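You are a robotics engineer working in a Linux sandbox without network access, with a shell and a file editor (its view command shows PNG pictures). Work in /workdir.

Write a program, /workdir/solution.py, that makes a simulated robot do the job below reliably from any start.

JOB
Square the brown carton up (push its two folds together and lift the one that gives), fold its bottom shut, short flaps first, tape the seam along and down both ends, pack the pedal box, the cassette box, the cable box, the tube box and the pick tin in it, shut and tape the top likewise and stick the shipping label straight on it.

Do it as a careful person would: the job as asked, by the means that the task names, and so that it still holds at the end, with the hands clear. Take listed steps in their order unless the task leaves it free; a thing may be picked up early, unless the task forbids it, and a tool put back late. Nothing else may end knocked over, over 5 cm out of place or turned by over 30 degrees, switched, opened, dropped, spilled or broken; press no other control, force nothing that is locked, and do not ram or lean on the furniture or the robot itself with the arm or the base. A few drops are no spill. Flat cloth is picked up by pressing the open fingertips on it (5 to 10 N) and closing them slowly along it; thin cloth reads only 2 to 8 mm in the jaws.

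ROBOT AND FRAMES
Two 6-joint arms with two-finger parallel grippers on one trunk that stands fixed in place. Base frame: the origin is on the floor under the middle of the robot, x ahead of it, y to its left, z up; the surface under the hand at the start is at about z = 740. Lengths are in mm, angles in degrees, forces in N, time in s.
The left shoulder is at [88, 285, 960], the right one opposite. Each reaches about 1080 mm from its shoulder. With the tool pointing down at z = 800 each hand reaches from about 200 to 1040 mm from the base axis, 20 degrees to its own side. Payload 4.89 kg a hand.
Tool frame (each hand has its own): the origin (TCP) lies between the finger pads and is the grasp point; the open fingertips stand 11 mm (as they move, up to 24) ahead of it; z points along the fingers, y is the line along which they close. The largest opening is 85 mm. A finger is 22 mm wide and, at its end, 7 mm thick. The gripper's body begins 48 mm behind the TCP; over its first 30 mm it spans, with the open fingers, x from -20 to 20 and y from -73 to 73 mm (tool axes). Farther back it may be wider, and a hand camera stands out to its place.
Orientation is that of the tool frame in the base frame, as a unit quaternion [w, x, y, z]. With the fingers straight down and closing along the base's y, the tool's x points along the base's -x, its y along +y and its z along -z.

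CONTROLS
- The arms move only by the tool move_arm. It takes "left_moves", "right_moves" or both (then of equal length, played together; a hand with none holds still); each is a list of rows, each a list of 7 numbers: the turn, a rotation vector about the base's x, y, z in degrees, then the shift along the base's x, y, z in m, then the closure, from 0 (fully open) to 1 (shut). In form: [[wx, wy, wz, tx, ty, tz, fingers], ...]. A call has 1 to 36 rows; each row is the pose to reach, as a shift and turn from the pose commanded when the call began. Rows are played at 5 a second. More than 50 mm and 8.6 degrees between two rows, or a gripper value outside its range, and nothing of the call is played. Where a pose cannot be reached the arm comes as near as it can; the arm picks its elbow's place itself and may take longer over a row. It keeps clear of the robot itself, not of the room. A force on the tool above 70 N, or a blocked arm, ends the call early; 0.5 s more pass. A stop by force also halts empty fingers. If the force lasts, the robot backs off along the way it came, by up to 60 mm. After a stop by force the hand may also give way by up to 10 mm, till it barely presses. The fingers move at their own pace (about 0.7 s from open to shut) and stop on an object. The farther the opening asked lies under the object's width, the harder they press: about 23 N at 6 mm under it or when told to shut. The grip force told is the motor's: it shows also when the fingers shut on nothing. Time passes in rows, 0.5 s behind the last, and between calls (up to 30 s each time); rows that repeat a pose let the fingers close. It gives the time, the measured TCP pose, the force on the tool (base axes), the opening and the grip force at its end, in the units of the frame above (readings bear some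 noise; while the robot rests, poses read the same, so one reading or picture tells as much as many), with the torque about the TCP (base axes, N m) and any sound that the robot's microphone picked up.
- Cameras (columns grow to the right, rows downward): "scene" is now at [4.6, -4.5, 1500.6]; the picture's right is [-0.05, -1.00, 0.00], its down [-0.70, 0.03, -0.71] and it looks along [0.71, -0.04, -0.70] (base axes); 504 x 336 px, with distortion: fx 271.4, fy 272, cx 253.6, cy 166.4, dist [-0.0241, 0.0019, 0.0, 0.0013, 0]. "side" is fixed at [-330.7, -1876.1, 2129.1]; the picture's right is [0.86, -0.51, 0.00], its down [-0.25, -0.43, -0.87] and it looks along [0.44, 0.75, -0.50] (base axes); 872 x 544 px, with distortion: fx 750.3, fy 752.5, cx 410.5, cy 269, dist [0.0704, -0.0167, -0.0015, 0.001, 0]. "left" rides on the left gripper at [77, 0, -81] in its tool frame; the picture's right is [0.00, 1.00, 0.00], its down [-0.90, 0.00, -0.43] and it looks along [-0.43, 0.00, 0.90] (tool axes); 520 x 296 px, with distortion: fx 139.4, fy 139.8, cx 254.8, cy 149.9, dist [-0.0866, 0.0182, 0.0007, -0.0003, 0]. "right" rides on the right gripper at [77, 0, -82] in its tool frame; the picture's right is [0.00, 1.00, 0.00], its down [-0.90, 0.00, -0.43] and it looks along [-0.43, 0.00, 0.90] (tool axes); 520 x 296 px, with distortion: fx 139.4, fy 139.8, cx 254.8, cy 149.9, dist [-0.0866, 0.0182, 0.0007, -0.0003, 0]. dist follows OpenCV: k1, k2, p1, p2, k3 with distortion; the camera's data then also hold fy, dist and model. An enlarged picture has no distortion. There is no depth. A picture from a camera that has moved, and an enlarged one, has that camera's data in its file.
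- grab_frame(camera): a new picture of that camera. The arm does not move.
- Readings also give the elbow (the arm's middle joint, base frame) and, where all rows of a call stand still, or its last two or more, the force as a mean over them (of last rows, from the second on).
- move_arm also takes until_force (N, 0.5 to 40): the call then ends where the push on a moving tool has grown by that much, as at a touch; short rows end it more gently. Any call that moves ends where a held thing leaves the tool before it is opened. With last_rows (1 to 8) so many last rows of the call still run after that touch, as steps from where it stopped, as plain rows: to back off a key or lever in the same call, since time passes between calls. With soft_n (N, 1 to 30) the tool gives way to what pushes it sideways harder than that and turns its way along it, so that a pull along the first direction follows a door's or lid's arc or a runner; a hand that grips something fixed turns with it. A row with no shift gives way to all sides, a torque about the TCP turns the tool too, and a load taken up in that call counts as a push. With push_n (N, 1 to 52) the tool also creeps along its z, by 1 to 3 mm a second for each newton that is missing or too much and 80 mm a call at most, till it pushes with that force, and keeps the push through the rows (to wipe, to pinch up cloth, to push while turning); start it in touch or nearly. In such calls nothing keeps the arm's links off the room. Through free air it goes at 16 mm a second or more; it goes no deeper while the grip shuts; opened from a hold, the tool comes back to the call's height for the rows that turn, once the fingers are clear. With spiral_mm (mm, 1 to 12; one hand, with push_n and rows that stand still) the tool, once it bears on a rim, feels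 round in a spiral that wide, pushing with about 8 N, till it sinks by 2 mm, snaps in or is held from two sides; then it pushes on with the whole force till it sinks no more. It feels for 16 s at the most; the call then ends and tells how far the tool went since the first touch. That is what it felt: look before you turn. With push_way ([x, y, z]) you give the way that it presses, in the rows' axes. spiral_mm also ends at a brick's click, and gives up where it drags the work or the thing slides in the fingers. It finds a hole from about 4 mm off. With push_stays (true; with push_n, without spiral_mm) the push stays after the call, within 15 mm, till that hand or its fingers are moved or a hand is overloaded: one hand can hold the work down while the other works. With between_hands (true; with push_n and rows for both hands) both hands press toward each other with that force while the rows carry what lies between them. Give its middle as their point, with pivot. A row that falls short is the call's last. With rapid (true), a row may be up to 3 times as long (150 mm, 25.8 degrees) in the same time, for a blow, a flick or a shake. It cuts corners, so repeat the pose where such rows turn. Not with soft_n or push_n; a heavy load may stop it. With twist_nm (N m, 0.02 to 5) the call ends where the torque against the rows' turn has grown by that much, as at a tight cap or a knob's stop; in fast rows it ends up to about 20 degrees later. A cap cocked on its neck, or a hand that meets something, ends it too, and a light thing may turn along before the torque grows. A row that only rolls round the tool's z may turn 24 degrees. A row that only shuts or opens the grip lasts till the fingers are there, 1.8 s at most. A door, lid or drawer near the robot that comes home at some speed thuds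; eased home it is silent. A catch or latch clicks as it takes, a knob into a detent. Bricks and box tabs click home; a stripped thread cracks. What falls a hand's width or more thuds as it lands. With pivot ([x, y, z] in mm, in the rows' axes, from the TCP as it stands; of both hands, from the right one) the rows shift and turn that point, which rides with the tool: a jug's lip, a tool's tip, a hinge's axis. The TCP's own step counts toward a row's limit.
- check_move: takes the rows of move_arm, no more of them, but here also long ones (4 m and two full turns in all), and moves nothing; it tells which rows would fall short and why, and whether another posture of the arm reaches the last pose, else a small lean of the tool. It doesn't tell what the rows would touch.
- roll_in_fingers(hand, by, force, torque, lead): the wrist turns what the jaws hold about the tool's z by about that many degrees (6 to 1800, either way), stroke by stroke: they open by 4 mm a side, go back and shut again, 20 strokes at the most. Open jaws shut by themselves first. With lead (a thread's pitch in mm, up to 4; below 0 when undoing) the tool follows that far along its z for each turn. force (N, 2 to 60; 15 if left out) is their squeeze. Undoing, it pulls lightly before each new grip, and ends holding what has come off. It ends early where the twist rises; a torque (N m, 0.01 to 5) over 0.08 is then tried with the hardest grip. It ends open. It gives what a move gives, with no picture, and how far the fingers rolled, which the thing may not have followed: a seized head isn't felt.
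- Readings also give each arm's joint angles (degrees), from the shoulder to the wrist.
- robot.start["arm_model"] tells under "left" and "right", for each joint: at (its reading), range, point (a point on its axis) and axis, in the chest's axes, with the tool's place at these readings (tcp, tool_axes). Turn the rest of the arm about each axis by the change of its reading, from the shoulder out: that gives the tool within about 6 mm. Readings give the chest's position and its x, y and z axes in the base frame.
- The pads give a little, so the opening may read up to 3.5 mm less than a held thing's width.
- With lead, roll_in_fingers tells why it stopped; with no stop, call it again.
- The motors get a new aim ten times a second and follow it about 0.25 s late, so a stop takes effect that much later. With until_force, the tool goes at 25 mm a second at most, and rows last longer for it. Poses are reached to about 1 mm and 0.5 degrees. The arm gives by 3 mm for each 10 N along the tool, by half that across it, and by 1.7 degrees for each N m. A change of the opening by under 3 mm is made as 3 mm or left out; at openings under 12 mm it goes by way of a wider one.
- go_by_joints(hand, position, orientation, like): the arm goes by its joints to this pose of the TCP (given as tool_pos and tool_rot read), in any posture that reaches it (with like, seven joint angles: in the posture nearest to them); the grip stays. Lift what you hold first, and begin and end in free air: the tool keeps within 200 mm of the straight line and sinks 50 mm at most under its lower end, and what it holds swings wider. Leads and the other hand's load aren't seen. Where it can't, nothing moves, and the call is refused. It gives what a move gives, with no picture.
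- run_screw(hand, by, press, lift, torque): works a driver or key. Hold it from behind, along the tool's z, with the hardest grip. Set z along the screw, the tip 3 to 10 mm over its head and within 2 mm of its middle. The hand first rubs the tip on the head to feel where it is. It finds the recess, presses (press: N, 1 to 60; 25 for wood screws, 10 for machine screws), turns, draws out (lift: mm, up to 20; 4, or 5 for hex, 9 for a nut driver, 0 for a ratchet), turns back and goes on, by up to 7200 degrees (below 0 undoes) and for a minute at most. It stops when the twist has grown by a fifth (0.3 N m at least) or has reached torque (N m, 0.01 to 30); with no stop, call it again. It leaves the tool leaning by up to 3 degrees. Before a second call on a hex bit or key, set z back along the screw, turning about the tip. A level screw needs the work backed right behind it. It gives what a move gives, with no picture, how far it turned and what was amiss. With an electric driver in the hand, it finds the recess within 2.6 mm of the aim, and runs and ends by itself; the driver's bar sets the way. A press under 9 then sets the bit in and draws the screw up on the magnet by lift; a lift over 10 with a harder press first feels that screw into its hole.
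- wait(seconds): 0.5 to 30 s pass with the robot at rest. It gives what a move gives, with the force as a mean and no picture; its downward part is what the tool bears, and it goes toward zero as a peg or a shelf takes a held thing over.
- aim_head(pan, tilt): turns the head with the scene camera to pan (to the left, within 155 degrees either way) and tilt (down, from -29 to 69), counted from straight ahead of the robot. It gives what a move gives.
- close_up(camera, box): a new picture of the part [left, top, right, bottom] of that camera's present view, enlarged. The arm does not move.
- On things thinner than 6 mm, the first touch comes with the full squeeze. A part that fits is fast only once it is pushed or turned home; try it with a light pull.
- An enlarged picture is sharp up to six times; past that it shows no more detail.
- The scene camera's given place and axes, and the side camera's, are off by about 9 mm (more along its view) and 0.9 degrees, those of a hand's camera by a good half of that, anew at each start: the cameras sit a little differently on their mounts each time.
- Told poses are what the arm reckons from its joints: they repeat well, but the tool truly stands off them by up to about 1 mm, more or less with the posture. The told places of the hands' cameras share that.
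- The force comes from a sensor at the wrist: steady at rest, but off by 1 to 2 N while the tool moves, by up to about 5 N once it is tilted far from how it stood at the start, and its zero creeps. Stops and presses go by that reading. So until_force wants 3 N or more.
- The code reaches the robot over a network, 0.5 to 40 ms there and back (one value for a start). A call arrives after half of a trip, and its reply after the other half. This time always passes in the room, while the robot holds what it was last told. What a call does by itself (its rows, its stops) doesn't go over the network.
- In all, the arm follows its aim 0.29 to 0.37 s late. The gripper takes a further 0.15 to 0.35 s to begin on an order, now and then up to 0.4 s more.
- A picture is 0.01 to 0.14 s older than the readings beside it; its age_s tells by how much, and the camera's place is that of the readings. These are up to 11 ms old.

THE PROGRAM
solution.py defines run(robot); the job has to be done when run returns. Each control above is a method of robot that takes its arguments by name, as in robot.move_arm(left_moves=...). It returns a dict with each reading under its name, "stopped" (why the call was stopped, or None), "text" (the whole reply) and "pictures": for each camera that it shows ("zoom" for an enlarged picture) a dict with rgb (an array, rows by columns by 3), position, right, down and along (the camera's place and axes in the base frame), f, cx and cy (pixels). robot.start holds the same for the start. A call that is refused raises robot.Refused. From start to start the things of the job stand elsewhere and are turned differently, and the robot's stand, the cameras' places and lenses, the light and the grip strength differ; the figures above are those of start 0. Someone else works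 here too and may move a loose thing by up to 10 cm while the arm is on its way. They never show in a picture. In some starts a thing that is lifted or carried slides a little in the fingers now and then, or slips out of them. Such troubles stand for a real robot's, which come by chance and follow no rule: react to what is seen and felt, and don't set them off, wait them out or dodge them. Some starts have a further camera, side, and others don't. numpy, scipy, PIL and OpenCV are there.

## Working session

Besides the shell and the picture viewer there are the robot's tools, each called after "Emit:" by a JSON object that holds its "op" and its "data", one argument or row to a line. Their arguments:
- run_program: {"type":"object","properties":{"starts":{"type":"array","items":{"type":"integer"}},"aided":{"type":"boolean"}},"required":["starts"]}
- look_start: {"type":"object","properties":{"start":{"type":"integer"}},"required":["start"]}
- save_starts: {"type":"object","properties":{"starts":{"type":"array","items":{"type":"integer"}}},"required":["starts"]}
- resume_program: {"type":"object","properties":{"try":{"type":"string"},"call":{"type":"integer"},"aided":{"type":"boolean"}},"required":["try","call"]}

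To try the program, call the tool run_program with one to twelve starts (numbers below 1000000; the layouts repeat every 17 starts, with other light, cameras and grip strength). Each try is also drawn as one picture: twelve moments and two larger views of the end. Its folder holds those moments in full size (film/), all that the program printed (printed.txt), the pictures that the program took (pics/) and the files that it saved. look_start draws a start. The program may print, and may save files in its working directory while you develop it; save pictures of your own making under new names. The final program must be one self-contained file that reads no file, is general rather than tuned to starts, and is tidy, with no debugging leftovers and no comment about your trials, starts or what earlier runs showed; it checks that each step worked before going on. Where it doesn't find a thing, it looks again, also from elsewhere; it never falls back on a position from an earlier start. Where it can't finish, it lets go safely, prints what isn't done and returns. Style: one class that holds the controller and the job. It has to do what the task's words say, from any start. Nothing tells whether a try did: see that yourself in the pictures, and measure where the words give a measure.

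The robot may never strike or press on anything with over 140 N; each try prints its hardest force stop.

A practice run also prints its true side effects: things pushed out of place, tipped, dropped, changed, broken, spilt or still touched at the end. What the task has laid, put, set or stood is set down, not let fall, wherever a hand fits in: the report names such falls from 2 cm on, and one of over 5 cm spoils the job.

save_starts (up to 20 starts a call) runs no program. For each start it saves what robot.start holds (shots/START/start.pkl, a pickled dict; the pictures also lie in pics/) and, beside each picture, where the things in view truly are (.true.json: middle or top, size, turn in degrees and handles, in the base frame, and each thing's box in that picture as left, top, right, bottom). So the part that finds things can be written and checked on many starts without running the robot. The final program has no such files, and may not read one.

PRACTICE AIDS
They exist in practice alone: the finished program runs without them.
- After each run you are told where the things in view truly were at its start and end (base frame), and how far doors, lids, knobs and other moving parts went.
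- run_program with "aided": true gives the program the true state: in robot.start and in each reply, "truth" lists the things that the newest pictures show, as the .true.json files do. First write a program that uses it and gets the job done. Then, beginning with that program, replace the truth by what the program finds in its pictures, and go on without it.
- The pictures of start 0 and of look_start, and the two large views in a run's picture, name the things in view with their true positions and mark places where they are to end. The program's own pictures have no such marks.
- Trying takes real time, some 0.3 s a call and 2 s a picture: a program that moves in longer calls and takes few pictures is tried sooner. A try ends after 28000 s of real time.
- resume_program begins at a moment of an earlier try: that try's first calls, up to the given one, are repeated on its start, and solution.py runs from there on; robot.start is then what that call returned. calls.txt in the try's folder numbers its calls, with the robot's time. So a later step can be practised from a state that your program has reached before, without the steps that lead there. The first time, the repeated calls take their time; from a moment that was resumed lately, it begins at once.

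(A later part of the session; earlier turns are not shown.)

Emit:
{"op": "run_program", "data": {
  "starts": [80,81,82,83,84,85,86,87,88,89]
}}

```text
start 80: the program ran to its end; ended at 999 s after 635 calls; force stops 0; side effects: none; picture: runs/099_start80/film.png
truly, at the start (base frame, mm): brown carton middle [761.0, 56.0, 742.0], turned -68.0 degrees; pedal box middle [871.0, 372.0, 764.0], turned -87.0 degrees; brown carton inside top [720.0, 40.0, 818.0], turned -68.0 degrees; cassette box middle [781.0, 371.0, 780.0], turned -92.0 degrees; cable box middle [686.0, 381.0, 759.0], turned -86.0 degrees; tube box middle [842.0, 260.0, 762.0], turned -2.0 degrees; pick tin middle [702.0, 266.0, 755.0], turned 4.0 degrees; shipping label middle [812.0, -489.0, 815.0], turned -110.0 degrees; white order tray middle [776.0, 331.0, 746.0], turned -90.0 degrees; brown carton back bottom flap middle [734.0, -116.0, 751.0], turned to 0.0 degrees (shut 90.0, open 0.0); brown carton front bottom flap middle [679.0, 23.0, 742.0], turned to 0.0 degrees (shut 90.0, open 0.0); brown carton left top flap middle [828.0, 120.0, 748.0], turned to 0.0 degrees (shut 90.0, open 0.0); brown carton left wall middle [749.0, 89.0, 748.0], turned to 2.0 degrees (shut 90.0, open 0.0); brown carton left bottom flap middle [670.0, 58.0, 748.0], turned to 0.0 degrees (shut 90.0, open 0.0); red tape gun middle [767.0, -276.0, 769.0], turned 6.0 degrees; brown carton back wall middle [816.0, -83.0, 751.0], turned to 178.0 degrees (shut 90.0, open 0.0)
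truly, at the end (base frame, mm): brown carton middle [765.0, 45.0, 792.0], turned -39.0 degrees; pedal box middle [672.0, 23.0, 767.0], turned 52.0 degrees; brown carton inside top [716.0, -14.0, 748.0], turned -39.0 degrees; cassette box middle [783.0, -63.0, 783.0], turned -128.0 degrees; cable box middle [673.0, 24.0, 802.0], turned -129.0 degrees; tube box middle [740.0, -29.0, 764.0], turned 53.0 degrees; pick tin middle [744.0, -24.0, 793.0], turned 52.0 degrees; shipping label middle [686.0, -39.0, 845.0], turned 52.0 degrees; label feeder middle [810.0, -488.0, 777.0], turned -110.0 degrees; white order tray middle [776.0, 331.0, 746.0], turned -90.0 degrees
truly, parts that move: brown carton back bottom flap turns from 90 (shut) to 0 (open) degrees: 0 at the start, 0 to 90.3 on the way, 90 at the end; brown carton front bottom flap turns from 90 (shut) to 0 (open) degrees: 0 at the start, -1.1 to 90.3 on the way, 90 at the end; brown carton left top flap turns from 90 (shut) to 0 (open) degrees: 0 at the start, 0 to 98.1 on the way, 89.9 at the end; brown carton left wall turns from 90 (shut) to 0 (open) degrees: 2 at the start, 2 to 92.3 on the way, 87.9 at the end; brown carton left bottom flap turns from 90 (shut) to 0 (open) degrees: 0 at the start, 0 to 99.8 on the way, 89.7 at the end; brown carton back wall turns from 90 (shut) to 0 (open) degrees: 178 at the start, 87.7 to 178 on the way, 92.1 at the end; brown carton front top flap turns from 90 (shut) to 0 (open) degrees: 0 at the start, -0.1 to 90.3 on the way, 90.2 at the end; brown carton right bottom flap turns from 90 (shut) to 0 (open) degrees: -0 at the start, -0 to 97.6 on the way, 89.7 at the end
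Trying again: the cable box slipped out of the fingers.
Trying again: the tube box slipped out of the fingers.
Trying again: the pick tin is not in the fingers.
The carton is packed, taped and labelled.

start 81: the program ran to its end; ended at 936 s after 566 calls; force stops 0; side effects: none; picture: runs/099_start81/film.png
truly, at the start (base frame, mm): pedal box middle [737.0, 405.0, 764.0], turned 8.0 degrees; brown carton inside top [745.0, -40.0, 818.0], turned -90.0 degrees; cassette box middle [745.0, 315.0, 780.0], turned 3.0 degrees; cable box middle [743.0, 220.0, 759.0], turned 9.0 degrees; tube box middle [851.0, 385.0, 762.0], turned 93.0 degrees; pick tin middle [856.0, 245.0, 755.0], turned 99.0 degrees; shipping label middle [857.0, -545.0, 815.0], turned -90.0 degrees; brown carton back bottom flap middle [701.0, -190.0, 751.0], turned to 0.0 degrees (shut 90.0, open 0.0); white order tray middle [785.0, 314.0, 746.0], turned 5.0 degrees; brown carton back wall middle [790.0, -190.0, 751.0], turned to 178.0 degrees (shut 90.0, open 0.0); brown carton left bottom flap middle [705.0, -5.0, 748.0], turned to 0.0 degrees (shut 90.0, open 0.0); brown carton front bottom flap middle [701.0, -40.0, 742.0], turned to 0.0 degrees (shut 90.0, open 0.0); red tape gun middle [809.0, -395.0, 769.0], turned 0.0 degrees; brown carton back top flap middle [879.0, -190.0, 751.0], turned to 0.0 degrees (shut 90.0, open 0.0)
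truly, at the end (base frame, mm): brown carton middle [771.0, 47.0, 792.0], turned -42.0 degrees; pedal box middle [680.0, 35.0, 767.0], turned 48.0 degrees; brown carton inside top [720.0, -10.0, 748.0], turned -42.0 degrees; cassette box middle [788.0, -60.0, 783.0], turned 48.0 degrees; cable box middle [743.0, -21.0, 761.0], turned 49.0 degrees; tube box middle [682.0, 37.0, 805.0], turned -132.0 degrees; pick tin middle [746.0, -20.0, 787.0], turned -131.0 degrees; shipping label middle [693.0, -33.0, 845.0], turned 49.0 degrees; label feeder middle [855.0, -545.0, 777.0], turned -90.0 degrees; red tape gun middle [808.0, -392.0, 769.0], turned 0.0 degrees; white order tray middle [785.0, 314.0, 746.0], turned 5.0 degrees
truly, parts that move: brown carton back bottom flap turns from 90 (shut) to 0 (open) degrees: 0 at the start, 0 to 90.3 on the way, 90 at the end; brown carton back wall turns from 90 (shut) to 0 (open) degrees: 178 at the start, 88 to 178 on the way, 92.5 at the end; brown carton left bottom flap turns from 90 (shut) to 0 (open) degrees: 0 at the start, 0 to 99.8 on the way, 89.7 at the end; brown carton front bottom flap turns from 90 (shut) to 0 (open) degrees: 0 at the start, -1.2 to 90.3 on the way, 90 at the end; brown carton back top flap turns from 90 (shut) to 0 (open) degrees: 0 at the start, -38.2 to 90.3 on the way, 90.2 at the end; brown carton left wall turns from 90 (shut) to 0 (open) degrees: 2 at the start, 2 to 92 on the way, 87.5 at the end; brown carton left top flap turns from 90 (shut) to 0 (open) degrees: 0 at the start, 0 to 98.1 on the way, 89.9 at the end; brown carton front top flap turns from 90 (shut) to 0 (open) degrees: 0 at the start, -0.1 to 90.3 on the way, 90.2 at the end
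Trying again: the tape gun slipped out of the fingers.
The carton is packed, taped and labelled.

start 82: the program ran to its end; ended at 884 s after 524 calls; force stops 0; side effects: none; picture: runs/099_start82/film.png
truly, at the start (base frame, mm): brown carton middle [774.0, 104.0, 742.0], turned 81.0 degrees; pedal box middle [793.0, 568.0, 764.0], turned -84.0 degrees; brown carton inside top [818.0, 97.0, 818.0], turned 81.0 degrees; cassette box middle [703.0, 563.0, 780.0], turned -89.0 degrees; cable box middle [608.0, 569.0, 759.0], turned -83.0 degrees; tube box middle [768.0, 454.0, 762.0], turned 1.0 degrees; pick tin middle [628.0, 454.0, 755.0], turned 7.0 degrees; shipping label middle [747.0, -445.0, 815.0], turned -78.0 degrees; brown carton left top flap middle [684.0, 82.0, 748.0], turned to 0.0 degrees (shut 90.0, open 0.0); brown carton front top flap middle [686.0, 118.0, 742.0], turned to 0.0 degrees (shut 90.0, open 0.0); brown carton left wall middle [768.0, 69.0, 748.0], turned to 2.0 degrees (shut 90.0, open 0.0); red tape gun middle [721.0, -241.0, 769.0], turned 2.0 degrees; white order tray middle [700.0, 523.0, 746.0], turned -87.0 degrees; brown carton left bottom flap middle [852.0, 56.0, 748.0], turned to 0.0 degrees (shut 90.0, open 0.0); brown carton back top flap middle [709.0, 266.0, 751.0], turned to 0.0 degrees (shut 90.0, open 0.0); brown carton front bottom flap middle [861.0, 90.0, 742.0], turned to 0.0 degrees (shut 90.0, open 0.0)
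truly, at the end (base frame, mm): brown carton middle [745.0, 60.0, 792.0], turned -41.0 degrees; pedal box middle [652.0, 44.0, 767.0], turned 49.0 degrees; brown carton inside top [694.0, 2.0, 748.0], turned -41.0 degrees; cassette box middle [760.0, -48.0, 783.0], turned 49.0 degrees; cable box middle [720.0, -6.0, 761.0], turned 50.0 degrees; tube box middle [654.0, 46.0, 805.0], turned 50.0 degrees; pick tin middle [717.0, -11.0, 787.0], turned 50.0 degrees; shipping label middle [667.0, -20.0, 845.0], turned 49.0 degrees; label feeder middle [735.0, -447.0, 777.0], turned -78.0 degrees; white order tray middle [700.0, 523.0, 746.0], turned -87.0 degrees
truly, parts that move: brown carton left top flap turns from 90 (shut) to 0 (open) degrees: 0 at the start, 0 to 98.7 on the way, 89.9 at the end; brown carton front top flap turns from 90 (shut) to 0 (open) degrees: 0 at the start, -0.2 to 90.3 on the way, 90.2 at the end; brown carton left wall turns from 90 (shut) to 0 (open) degrees: 2 at the start, 2 to 92.3 on the way, 88.1 at the end; brown carton left bottom flap turns from 90 (shut) to 0 (open) degrees: 0 at the start, 0 to 99.5 on the way, 89.7 at the end; brown carton back top flap turns from 90 (shut) to 0 (open) degrees: 0 at the start, -38.2 to 90.3 on the way, 90.2 at the end; brown carton front bottom flap turns from 90 (shut) to 0 (open) degrees: 0 at the start, -1.2 to 90.3 on the way, 90 at the end; brown carton right top flap turns from 90 (shut) to 0 (open) degrees: -0 at the start, -0.1 to 97.7 on the way, 89.9 at the end; brown carton back wall turns from 90 (shut) to 0 (open) degrees: 178 at the start, 87.7 to 178 on the way, 91.9 at the end
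The carton is packed, taped and labelled.

start 83: the program ran to its end; ended at 791 s after 472 calls; force stops 0; side effects: none; picture: runs/099_start83/film.png
truly, at the start (base frame, mm): pedal box middle [911.0, 396.0, 764.0], turned -84.0 degrees; brown carton inside top [732.0, 54.0, 818.0], turned -78.0 degrees; cassette box middle [822.0, 391.0, 780.0], turned -89.0 degrees; cable box middle [726.0, 395.0, 759.0], turned -83.0 degrees; tube box middle [888.0, 283.0, 762.0], turned 1.0 degrees; pick tin middle [748.0, 281.0, 755.0], turned 7.0 degrees; shipping label middle [790.0, -488.0, 815.0], turned -85.0 degrees; white order tray middle [819.0, 351.0, 746.0], turned -87.0 degrees; brown carton back bottom flap middle [720.0, -102.0, 751.0], turned to 0.0 degrees (shut 90.0, open 0.0); brown carton left bottom flap middle [685.0, 80.0, 748.0], turned to 0.0 degrees (shut 90.0, open 0.0); brown carton right bottom flap middle [731.0, -135.0, 744.0], turned to -0.0 degrees (shut 90.0, open 0.0); brown carton left wall middle [768.0, 98.0, 748.0], turned to 2.0 degrees (shut 90.0, open 0.0); brown carton front bottom flap middle [689.0, 45.0, 742.0], turned to 0.0 degrees (shut 90.0, open 0.0); brown carton back wall middle [806.0, -83.0, 751.0], turned to 178.0 degrees (shut 90.0, open 0.0); red tape gun middle [787.0, -268.0, 769.0], turned -6.0 degrees; brown carton left top flap middle [851.0, 115.0, 748.0], turned to 0.0 degrees (shut 90.0, open 0.0)
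truly, at the end (base frame, mm): brown carton middle [770.0, 42.0, 792.0], turned -42.0 degrees; pedal box middle [677.0, 27.0, 767.0], turned 49.0 degrees; brown carton inside top [719.0, -15.0, 748.0], turned -42.0 degrees; cassette box middle [786.0, -68.0, 783.0], turned 48.0 degrees; cable box middle [747.0, -25.0, 761.0], turned 48.0 degrees; tube box middle [677.0, 30.0, 805.0], turned 48.0 degrees; pick tin middle [744.0, -30.0, 787.0], turned 49.0 degrees; shipping label middle [690.0, -38.0, 845.0], turned 48.0 degrees; label feeder middle [777.0, -490.0, 777.0], turned -85.0 degrees; white order tray middle [819.0, 351.0, 746.0], turned -87.0 degrees
truly, parts that move: brown carton back bottom flap turns from 90 (shut) to 0 (open) degrees: 0 at the start, 0 to 90.3 on the way, 90 at the end; brown carton left bottom flap turns from 90 (shut) to 0 (open) degrees: 0 at the start, 0 to 98.7 on the way, 89.7 at the end; brown carton right bottom flap turns from 90 (shut) to 0 (open) degrees: -0 at the start, -0.1 to 98.5 on the way, 89.7 at the end; brown carton left wall turns from 90 (shut) to 0 (open) degrees: 2 at the start, 2 to 94.6 on the way, 87.8 at the end; brown carton front bottom flap turns from 90 (shut) to 0 (open) degrees: 0 at the start, 0 to 90.3 on the way, 90 at the end; brown carton back wall turns from 90 (shut) to 0 (open) degrees: 178 at the start, 85.4 to 178 on the way, 92.2 at the end; brown carton left top flap turns from 90 (shut) to 0 (open) degrees: 0 at the start, 0 to 97.9 on the way, 89.8 at the end; brown carton front top flap turns from 90 (shut) to 0 (open) degrees: 0 at the start, 0 to 90.3 on the way, 90.2 at the end
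The carton is packed, taped and labelled.

start 84: the program ran to its end; ended at 781 s after 468 calls; force stops 0; side effects: none; picture: runs/099_start84/film.png
truly, at the start (base frame, mm): pedal box middle [912.0, 374.0, 764.0], turned -106.0 degrees; brown carton inside top [723.0, 18.0, 818.0], turned -54.0 degrees; cassette box middle [827.0, 403.0, 780.0], turned -111.0 degrees; cable box middle [740.0, 444.0, 759.0], turned -105.0 degrees; tube box middle [847.0, 278.0, 762.0], turned -21.0 degrees; pick tin middle [717.0, 330.0, 755.0], turned -15.0 degrees; shipping label middle [881.0, -488.0, 815.0], turned -85.0 degrees; brown carton left bottom flap middle [669.0, 22.0, 748.0], turned to 0.0 degrees (shut 90.0, open 0.0); brown carton front bottom flap middle [687.0, -8.0, 742.0], turned to 0.0 degrees (shut 90.0, open 0.0); brown carton back bottom flap middle [776.0, -129.0, 751.0], turned to 0.0 degrees (shut 90.0, open 0.0); white order tray middle [809.0, 367.0, 746.0], turned -109.0 degrees; brown carton left wall middle [738.0, 73.0, 748.0], turned to 2.0 degrees (shut 90.0, open 0.0); brown carton back wall middle [848.0, -76.0, 751.0], turned to 178.0 degrees (shut 90.0, open 0.0); red tape gun middle [802.0, -316.0, 769.0], turned -9.0 degrees
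truly, at the end (base frame, mm): brown carton middle [771.0, 48.0, 792.0], turned -42.0 degrees; pedal box middle [681.0, 36.0, 767.0], turned -132.0 degrees; brown carton inside top [720.0, -9.0, 748.0], turned -42.0 degrees; cassette box middle [788.0, -60.0, 783.0], turned -131.0 degrees; cable box middle [750.0, -17.0, 761.0], turned -131.0 degrees; tube box middle [678.0, 39.0, 805.0], turned 48.0 degrees; pick tin middle [747.0, -21.0, 787.0], turned 49.0 degrees; shipping label middle [694.0, -33.0, 845.0], turned 48.0 degrees; label feeder middle [878.0, -488.0, 777.0], turned -85.0 degrees; white order tray middle [809.0, 367.0, 746.0], turned -109.0 degrees
truly, parts that move: brown carton left bottom flap turns from 90 (shut) to 0 (open) degrees: 0 at the start, 0 to 100.1 on the way, 89.7 at the end; brown carton front bottom flap turns from 90 (shut) to 0 (open) degrees: 0 at the start, 0 to 90.3 on the way, 90 at the end; brown carton back bottom flap turns from 90 (shut) to 0 (open) degrees: 0 at the start, 0 to 90.3 on the way, 90 at the end; brown carton left wall turns from 90 (shut) to 0 (open) degrees: 2 at the start, 2 to 95.6 on the way, 87.6 at the end; brown carton back wall turns from 90 (shut) to 0 (open) degrees: 178 at the start, 84.4 to 178 on the way, 92.4 at the end; brown carton left top flap turns from 90 (shut) to 0 (open) degrees: 0 at the start, 0 to 98.5 on the way, 89.9 at the end; brown carton front top flap turns from 90 (shut) to 0 (open) degrees: 0 at the start, -0.1 to 90.3 on the way, 90.2 at the end; brown carton back top flap turns from 90 (shut) to 0 (open) degrees: 0 at the start, -38.1 to 90.3 on the way, 90.2 at the end
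The carton is packed, taped and labelled.

start 85: the program ran to its end; ended at 774 s after 473 calls; force stops 0; side effects: none; picture: runs/099_start85/film.png
truly, at the start (base frame, mm): pedal box middle [830.0, 388.0, 764.0], turned -84.0 degrees; brown carton inside top [718.0, 59.0, 818.0], turned -93.0 degrees; cassette box middle [740.0, 383.0, 780.0], turned -89.0 degrees; cable box middle [645.0, 387.0, 759.0], turned -83.0 degrees; tube box middle [807.0, 275.0, 762.0], turned 1.0 degrees; pick tin middle [667.0, 273.0, 755.0], turned 7.0 degrees; shipping label middle [735.0, -451.0, 815.0], turned -74.0 degrees; white order tray middle [738.0, 343.0, 746.0], turned -87.0 degrees; brown carton back bottom flap middle [667.0, -89.0, 751.0], turned to 0.0 degrees (shut 90.0, open 0.0); brown carton back wall middle [756.0, -93.0, 751.0], turned to 178.0 degrees (shut 90.0, open 0.0); brown carton front bottom flap middle [674.0, 61.0, 742.0], turned to 0.0 degrees (shut 90.0, open 0.0); brown carton left bottom flap middle [680.0, 96.0, 748.0], turned to 0.0 degrees (shut 90.0, open 0.0); brown carton left wall middle [765.0, 92.0, 748.0], turned to 2.0 degrees (shut 90.0, open 0.0); red tape gun middle [756.0, -267.0, 769.0], turned -5.0 degrees; brown carton back top flap middle [845.0, -97.0, 751.0], turned to 0.0 degrees (shut 90.0, open 0.0); brown carton left top flap middle [849.0, 88.0, 748.0], turned to 0.0 degrees (shut 90.0, open 0.0)
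truly, at the end (base frame, mm): brown carton middle [758.0, 46.0, 792.0], turned -40.0 degrees; pedal box middle [663.0, 26.0, 767.0], turned 52.0 degrees; brown carton inside top [709.0, -13.0, 748.0], turned -40.0 degrees; cassette box middle [775.0, -61.0, 783.0], turned 51.0 degrees; cable box middle [734.0, -18.0, 761.0], turned 51.0 degrees; tube box middle [665.0, 35.0, 805.0], turned 50.0 degrees; pick tin middle [737.0, -23.0, 787.0], turned 51.0 degrees; shipping label middle [680.0, -37.0, 845.0], turned 51.0 degrees; label feeder middle [735.0, -451.0, 777.0], turned -73.0 degrees; white order tray middle [738.0, 343.0, 746.0], turned -87.0 degrees
truly, parts that move: brown carton back bottom flap turns from 90 (shut) to 0 (open) degrees: 0 at the start, 0 to 90.3 on the way, 90 at the end; brown carton back wall turns from 90 (shut) to 0 (open) degrees: 178 at the start, 87.5 to 178 on the way, 91.4 at the end; brown carton front bottom flap turns from 90 (shut) to 0 (open) degrees: 0 at the start, 0 to 90.3 on the way, 90 at the end; brown carton left bottom flap turns from 90 (shut) to 0 (open) degrees: 0 at the start, 0 to 98.6 on the way, 89.7 at the end; brown carton left wall turns from 90 (shut) to 0 (open) degrees: 2 at the start, 2 to 92.5 on the way, 88.6 at the end; brown carton back top flap turns from 90 (shut) to 0 (open) degrees: 0 at the start, -38.4 to 90.3 on the way, 90.2 at the end; brown carton left top flap turns from 90 (shut) to 0 (open) degrees: 0 at the start, 0 to 98.3 on the way, 89.9 at the end; brown carton front top flap turns from 90 (shut) to 0 (open) degrees: 0 at the start, -0.1 to 90.3 on the way, 90.2 at the end
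The carton is packed, taped and labelled.

start 86: the program ran to its end; ended at 789 s after 494 calls; force stops 0; side effects: none; picture: runs/099_start86/film.png
truly, at the start (base frame, mm): brown carton middle [791.0, 60.0, 742.0], turned -48.0 degrees; pedal box middle [873.0, 433.0, 764.0], turned -88.0 degrees; brown carton inside top [758.0, 30.0, 818.0], turned -48.0 degrees; cassette box middle [783.0, 434.0, 780.0], turned -93.0 degrees; cable box middle [688.0, 445.0, 759.0], turned -87.0 degrees; tube box middle [842.0, 322.0, 762.0], turned -3.0 degrees; pick tin middle [702.0, 330.0, 755.0], turned 3.0 degrees; shipping label middle [843.0, -477.0, 815.0], turned -79.0 degrees; white order tray middle [778.0, 394.0, 746.0], turned -91.0 degrees; brown carton left bottom flap middle [704.0, 29.0, 748.0], turned to 0.0 degrees (shut 90.0, open 0.0); brown carton front bottom flap middle [725.0, 1.0, 742.0], turned to 0.0 degrees (shut 90.0, open 0.0); red tape gun middle [754.0, -297.0, 769.0], turned 0.0 degrees; brown carton back bottom flap middle [825.0, -111.0, 751.0], turned to 0.0 degrees (shut 90.0, open 0.0)
truly, at the end (base frame, mm): brown carton middle [760.0, 42.0, 792.0], turned -42.0 degrees; pedal box middle [669.0, 31.0, 767.0], turned 48.0 degrees; brown carton inside top [708.0, -15.0, 748.0], turned -42.0 degrees; cassette box middle [773.0, -68.0, 783.0], turned -133.0 degrees; cable box middle [738.0, -21.0, 761.0], turned 47.0 degrees; tube box middle [668.0, 36.0, 805.0], turned 48.0 degrees; pick tin middle [735.0, -28.0, 787.0], turned 48.0 degrees; shipping label middle [680.0, -37.0, 845.0], turned 48.0 degrees; label feeder middle [841.0, -477.0, 777.0], turned -80.0 degrees; white order tray middle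 [778.0, 394.0, 746.0], turned -91.0 degrees; red tape gun middle [753.0, -296.0, 769.0], turned 0.0 degrees
truly, parts that move: brown carton left bottom flap turns from 90 (shut) to 0 (open) degrees: 0 at the start, 0 to 98.8 on the way, 89.7 at the end; brown carton front bottom flap turns from 90 (shut) to 0 (open) degrees: 0 at the start, -1.1 to 90.3 on the way, 90 at the end; brown carton back bottom flap turns from 90 (shut) to 0 (open) degrees: 0 at the start, 0 to 90.3 on the way, 90 at the end; brown carton left top flap turns from 90 (shut) to 0 (open) degrees: 0 at the start, 0 to 97.9 on the way, 89.9 at the end; brown carton left wall turns from 90 (shut) to 0 (open) degrees: 2 at the start, 2 to 92.6 on the way, 87.5 at the end; brown carton front top flap turns from 90 (shut) to 0 (open) degrees: 0 at the start, 0 to 90.3 on the way, 90.2 at the end; brown carton right bottom flap turns from 90 (shut) to 0 (open) degrees: -0 at the start, -0 to 98.5 on the way, 89.7 at the end; brown carton back wall turns from 90 (shut) to 0 (open) degrees: 178 at the start, 87.4 to 178 on the way, 92.5 at the end
The carton is packed, taped and labelled.

start 87: the program ran to its end; ended at 966 s after 591 calls; force stops 0; side effects: none; picture: runs/099_start87/film.png
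truly, at the start (base frame, mm): brown carton middle [759.0, 91.0, 742.0], turned -72.0 degrees; pedal box middle [907.0, 403.0, 764.0], turned -99.0 degrees; brown carton inside top [716.0, 77.0, 818.0], turned -72.0 degrees; cassette box middle [819.0, 421.0, 780.0], turned -104.0 degrees; cable box middle [728.0, 450.0, 759.0], turned -98.0 degrees; tube box middle [855.0, 299.0, 762.0], turned -14.0 degrees; pick tin middle [719.0, 335.0, 755.0], turned -8.0 degrees; shipping label middle [805.0, -429.0, 815.0], turned -99.0 degrees; brown carton back bottom flap middle [722.0, -79.0, 751.0], turned to 0.0 degrees (shut 90.0, open 0.0); red tape gun middle [786.0, -229.0, 769.0], turned -11.0 degrees; brown carton back wall middle [806.0, -51.0, 751.0], turned to 178.0 degrees (shut 90.0, open 0.0); white order tray middle [806.0, 383.0, 746.0], turned -102.0 degrees; brown carton front bottom flap middle [674.0, 63.0, 742.0], turned to 0.0 degrees (shut 90.0, open 0.0); brown carton left bottom flap middle [667.0, 98.0, 748.0], turned to 0.0 degrees (shut 90.0, open 0.0); label feeder middle [808.0, -429.0, 777.0], turned -99.0 degrees; brown carton back top flap middle [890.0, -23.0, 751.0], turned to 0.0 degrees (shut 90.0, open 0.0)
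truly, at the end (base frame, mm): brown carton middle [768.0, 52.0, 792.0], turned -42.0 degrees; pedal box middle [673.0, 38.0, 767.0], turned -132.0 degrees; brown carton inside top [717.0, -5.0, 748.0], turned -42.0 degrees; cassette box middle [779.0, -59.0, 783.0], turned -133.0 degrees; cable box middle [747.0, -13.0, 761.0], turned -131.0 degrees; tube box middle [675.0, 47.0, 805.0], turned 48.0 degrees; pick tin middle [736.0, -15.0, 786.0], turned 49.0 degrees; shipping label middle [689.0, -29.0, 845.0], turned 48.0 degrees; label feeder middle [804.0, -429.0, 777.0], turned -98.0 degrees; white order tray middle [806.0, 383.0, 746.0], turned -102.0 degrees
truly, parts that move: brown carton back bottom flap turns from 90 (shut) to 0 (open) degrees: 0 at the start, 0 to 90.3 on the way, 90 at the end; brown carton back wall turns from 90 (shut) to 0 (open) degrees: 178 at the start, 87.6 to 178 on the way, 92.4 at the end; brown carton front bottom flap turns from 90 (shut) to 0 (open) degrees: 0 at the start, -1 to 90.3 on the way, 90 at the end; brown carton left bottom flap turns from 90 (shut) to 0 (open) degrees: 0 at the start, 0 to 98.9 on the way, 89.7 at the end; brown carton back top flap turns from 90 (shut) to 0 (open) degrees: 0 at the start, -38.4 to 90.3 on the way, 90.2 at the end; brown carton left top flap turns from 90 (shut) to 0 (open) degrees: 0 at the start, 0 to 99.4 on the way, 89.8 at the end; brown carton left wall turns from 90 (shut) to 0 (open) degrees: 2 at the start, 2 to 92.5 on the way, 87.6 at the end; brown carton front top flap turns from 90 (shut) to 0 (open) degrees: 0 at the start, 0 to 90.3 on the way, 90.2 at the end
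Trying again: the tape gun slipped out of the fingers.
Trying again: the tube box is not in the fingers.
The carton is packed, taped and labelled.

start 88: the program ran to its end; ended at 1113 s after 665 calls; force stops 0; side effects: none; picture: runs/099_start88/film.png
truly, at the start (base frame, mm): brown carton middle [777.0, 44.0, 742.0], turned -92.0 degrees; pedal box middle [839.0, 334.0, 764.0], turned -88.0 degrees; brown carton inside top [732.0, 46.0, 818.0], turned -92.0 degrees; cassette box middle [749.0, 335.0, 780.0], turned -93.0 degrees; cable box middle [654.0, 346.0, 759.0], turned -87.0 degrees; tube box middle [808.0, 222.0, 762.0], turned -3.0 degrees; pick tin middle [668.0, 231.0, 755.0], turned 3.0 degrees; shipping label middle [872.0, -531.0, 815.0], turned -81.0 degrees; brown carton back bottom flap middle [682.0, -102.0, 751.0], turned to 0.0 degrees (shut 90.0, open 0.0); red tape gun middle [739.0, -324.0, 769.0], turned 14.0 degrees; brown carton back wall middle [771.0, -106.0, 751.0], turned to 178.0 degrees (shut 90.0, open 0.0); brown carton front bottom flap middle [688.0, 48.0, 742.0], turned to 0.0 degrees (shut 90.0, open 0.0); brown carton left bottom flap middle [693.0, 83.0, 748.0], turned to 0.0 degrees (shut 90.0, open 0.0); white order tray middle [744.0, 295.0, 746.0], turned -91.0 degrees; brown carton back top flap middle [859.0, -109.0, 751.0], turned to 0.0 degrees (shut 90.0, open 0.0); brown carton left wall middle [778.0, 79.0, 748.0], turned to 2.0 degrees (shut 90.0, open 0.0)
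truly, at the end (base frame, mm): brown carton middle [759.0, 49.0, 792.0], turned -39.0 degrees; pedal box middle [671.0, 29.0, 767.0], turned 51.0 degrees; brown carton inside top [710.0, -10.0, 748.0], turned -39.0 degrees; cassette box middle [781.0, -57.0, 783.0], turned -128.0 degrees; cable box middle [669.0, 34.0, 802.0], turned -128.0 degrees; tube box middle [736.0, -22.0, 764.0], turned 51.0 degrees; pick tin middle [734.0, -19.0, 793.0], turned 51.0 degrees; shipping label middle [680.0, -33.0, 845.0], turned 52.0 degrees; label feeder middle [871.0, -531.0, 777.0], turned -81.0 degrees; red tape gun middle [739.0, -320.0, 769.0], turned 14.0 degrees; white order tray middle [745.0, 299.0, 746.0], turned -91.0 degrees
truly, parts that move: brown carton back bottom flap turns from 90 (shut) to 0 (open) degrees: 0 at the start, 0 to 90.3 on the way, 90 at the end; brown carton back wall turns from 90 (shut) to 0 (open) degrees: 178 at the start, 87.5 to 178 on the way, 90.2 at the end; brown carton front bottom flap turns from 90 (shut) to 0 (open) degrees: 0 at the start, 0 to 90.3 on the way, 90 at the end; brown carton left bottom flap turns from 90 (shut) to 0 (open) degrees: 0 at the start, 0 to 99.1 on the way, 89.7 at the end; brown carton back top flap turns from 90 (shut) to 0 (open) degrees: 0 at the start, -37.5 to 90.3 on the way, 90.2 at the end; brown carton left wall turns from 90 (shut) to 0 (open) degrees: 2 at the start, 2 to 92.5 on the way, 89.8 at the end; brown carton left top flap turns from 90 (shut) to 0 (open) degrees: 0 at the start, 0 to 98 on the way, 89.8 at the end; brown carton front top flap turns from 90 (shut) to 0 (open) degrees: 0 at the start, -0.4 to 90.3 on the way, 90.2 at the end
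Trying again: the tape does not tear off.
Trying again: the cable box slipped out of the fingers.
Trying again: the tape gun slipped out of the fingers.
The carton is packed, taped and labelled.

start 89: the program ran to its end; ended at 847 s after 509 calls; force stops 0; side effects: none; picture: runs/099_start89/film.png
truly, at the start (base frame, mm): pedal box middle [507.0, 300.0, 764.0], turned 84.0 degrees; brown carton inside top [606.0, -119.0, 818.0], turned -19.0 degrees; cassette box middle [596.0, 286.0, 780.0], turned 79.0 degrees; cable box middle [688.0, 262.0, 759.0], turned 85.0 degrees; tube box middle [554.0, 406.0, 762.0], turned 169.0 degrees; pick tin middle [691.0, 378.0, 755.0], turned 175.0 degrees; shipping label middle [645.0, -586.0, 815.0], turned -71.0 degrees; white order tray middle [607.0, 325.0, 746.0], turned 81.0 degrees; brown carton left bottom flap middle [559.0, -146.0, 748.0], turned to 0.0 degrees (shut 90.0, open 0.0); brown carton front bottom flap middle [591.0, -161.0, 742.0], turned to 0.0 degrees (shut 90.0, open 0.0); brown carton left top flap middle [615.0, 15.0, 748.0], turned to 0.0 degrees (shut 90.0, open 0.0); brown carton left wall middle [587.0, -66.0, 748.0], turned to 2.0 degrees (shut 90.0, open 0.0); brown carton front top flap middle [650.0, 7.0, 742.0], turned to 0.0 degrees (shut 90.0, open 0.0); brown carton back bottom flap middle [733.0, -211.0, 751.0], turned to 0.0 degrees (shut 90.0, open 0.0); brown carton back wall middle [762.0, -127.0, 751.0], turned to 178.0 degrees (shut 90.0, open 0.0); red tape gun middle [652.0, -394.0, 769.0], turned -1.0 degrees
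truly, at the end (base frame, mm): brown carton middle [756.0, 47.0, 792.0], turned -40.0 degrees; pedal box middle [665.0, 27.0, 767.0], turned 51.0 degrees; brown carton inside top [707.0, -12.0, 748.0], turned -40.0 degrees; cassette box middle [774.0, -62.0, 783.0], turned 50.0 degrees; cable box middle [737.0, -19.0, 761.0], turned 51.0 degrees; tube box middle [665.0, 32.0, 805.0], turned -130.0 degrees; pick tin middle [735.0, -23.0, 787.0], turned -128.0 degrees; shipping label middle [678.0, -34.0, 845.0], turned 50.0 degrees; label feeder middle [642.0, -587.0, 777.0], turned -71.0 degrees; red tape gun middle [652.0, -391.0, 769.0], turned 0.0 degrees; white order tray middle [607.0, 325.0, 746.0], turned 81.0 degrees
truly, parts that move: brown carton left bottom flap turns from 90 (shut) to 0 (open) degrees: 0 at the start, 0 to 98.4 on the way, 89.7 at the end; brown carton front bottom flap turns from 90 (shut) to 0 (open) degrees: 0 at the start, -1 to 90.3 on the way, 90 at the end; brown carton left top flap turns from 90 (shut) to 0 (open) degrees: 0 at the start, 0 to 98 on the way, 89.9 at the end; brown carton left wall turns from 90 (shut) to 0 (open) degrees: 2 at the start, 2 to 91.7 on the way, 88.8 at the end; brown carton front top flap turns from 90 (shut) to 0 (open) degrees: 0 at the start, -0.2 to 90.3 on the way, 90.2 at the end; brown carton back bottom flap turns from 90 (shut) to 0 (open) degrees: 0 at the start, 0 to 90.3 on the way, 90 at the end; brown carton back wall turns from 90 (shut) to 0 (open) degrees: 178 at the start, 88.3 to 178 on the way, 91.2 at the end; brown carton right bottom flap turns from 90 (shut) to 0 (open) degrees: -0 at the start, -0.1 to 98.7 on the way, 89.7 at the end
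The carton is packed, taped and labelled.
```

```bash
cd /workdir && cat tools/verify.py && python3 tools/verify.py '099_start8[0-3]' && cp tmp/m.png tmp/m1.png && python3 tools/verify.py '099_start8[4-6]' && cp tmp/m.png tmp/m2.png && python3 tools/verify.py '099_start8[7-9]' && cp tmp/m.png tmp/m3.png; grep -h "" runs/099_start88/printed.txt
```

```text
"""montage of the checking pictures of finished runs: bottom tape, its far wall, packed carton, top tape's far wall, label"""
import sys; sys.path.insert(0,'/workdir/tools')
from off import *
def shots(d):
    fs=sorted(glob.glob(d+'/pics/*.png')); J=[json.load(open(f[:-4]+'.json')) for f in fs]
    want=unit(vec(.43,.38,-.82))
    far=[i for i,(f,j) in enumerate(zip(fs,J)) if 'zoom' in f and 'right' in fs[i-1] and vec(*J[i-1]['along'])@want>.99 and J[i-2]['position'][2]>1400 and i>45]
    last=max(i for i,f in enumerate(fs) if f.endswith('left.png'))
    return [fs[i] for i in (far[0]-2,far[0],last-3,far[-1],len(fs)-1)],len(far)
if __name__=='__main__':
    ims=[]
    for d in [d for a in sys.argv[1:] for d in sorted(glob.glob(f'/workdir/runs/{a}*'))]:
        fs,n=shots(d); print(d[-12:],n,[os.path.basename(f)[:3] for f in fs])
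        for k,f in enumerate(fs):
            im=cv2.imread(f); h,w=im.shape[:2]; c=int(h*1.15)//2; im=cv2.resize(im[:,w//2-c:w//2+c],(299,260),interpolation=cv2.INTER_AREA)
            im=(255*(im/255.)**.8).astype(np.uint8)
            if k==0: cv2.putText(im,d.split('start')[-1],(4,18),0,.6,(255,255,0),2)
            ims.append(im)
    show(ims,5,299)
/099_start80 2 ['221', '225', '542', '636', '690']
/099_start81 2 ['285', '288', '477', '571', '619']
/099_start82 2 ['248', '251', '436', '527', '575']
/099_start83 2 ['215', '218', '399', '483', '522']
/099_start84 2 ['210', '213', '394', '478', '518']
/099_start85 2 ['213', '216', '397', '482', '523']
/099_start86 2 ['212', '215', '402', '494', '544']
/099_start87 2 ['293', '296', '514', '602', '646']
/099_start88 2 ['291', '294', '532', '673', '721']
/099_start89 2 ['225', '228', '419', '512', '562']
Trying again: the tape does not tear off.
Trying again: the cable box slipped out of the fingers.
Trying again: the tape gun slipped out of the fingers.
The carton is packed, taped and labelled.
```

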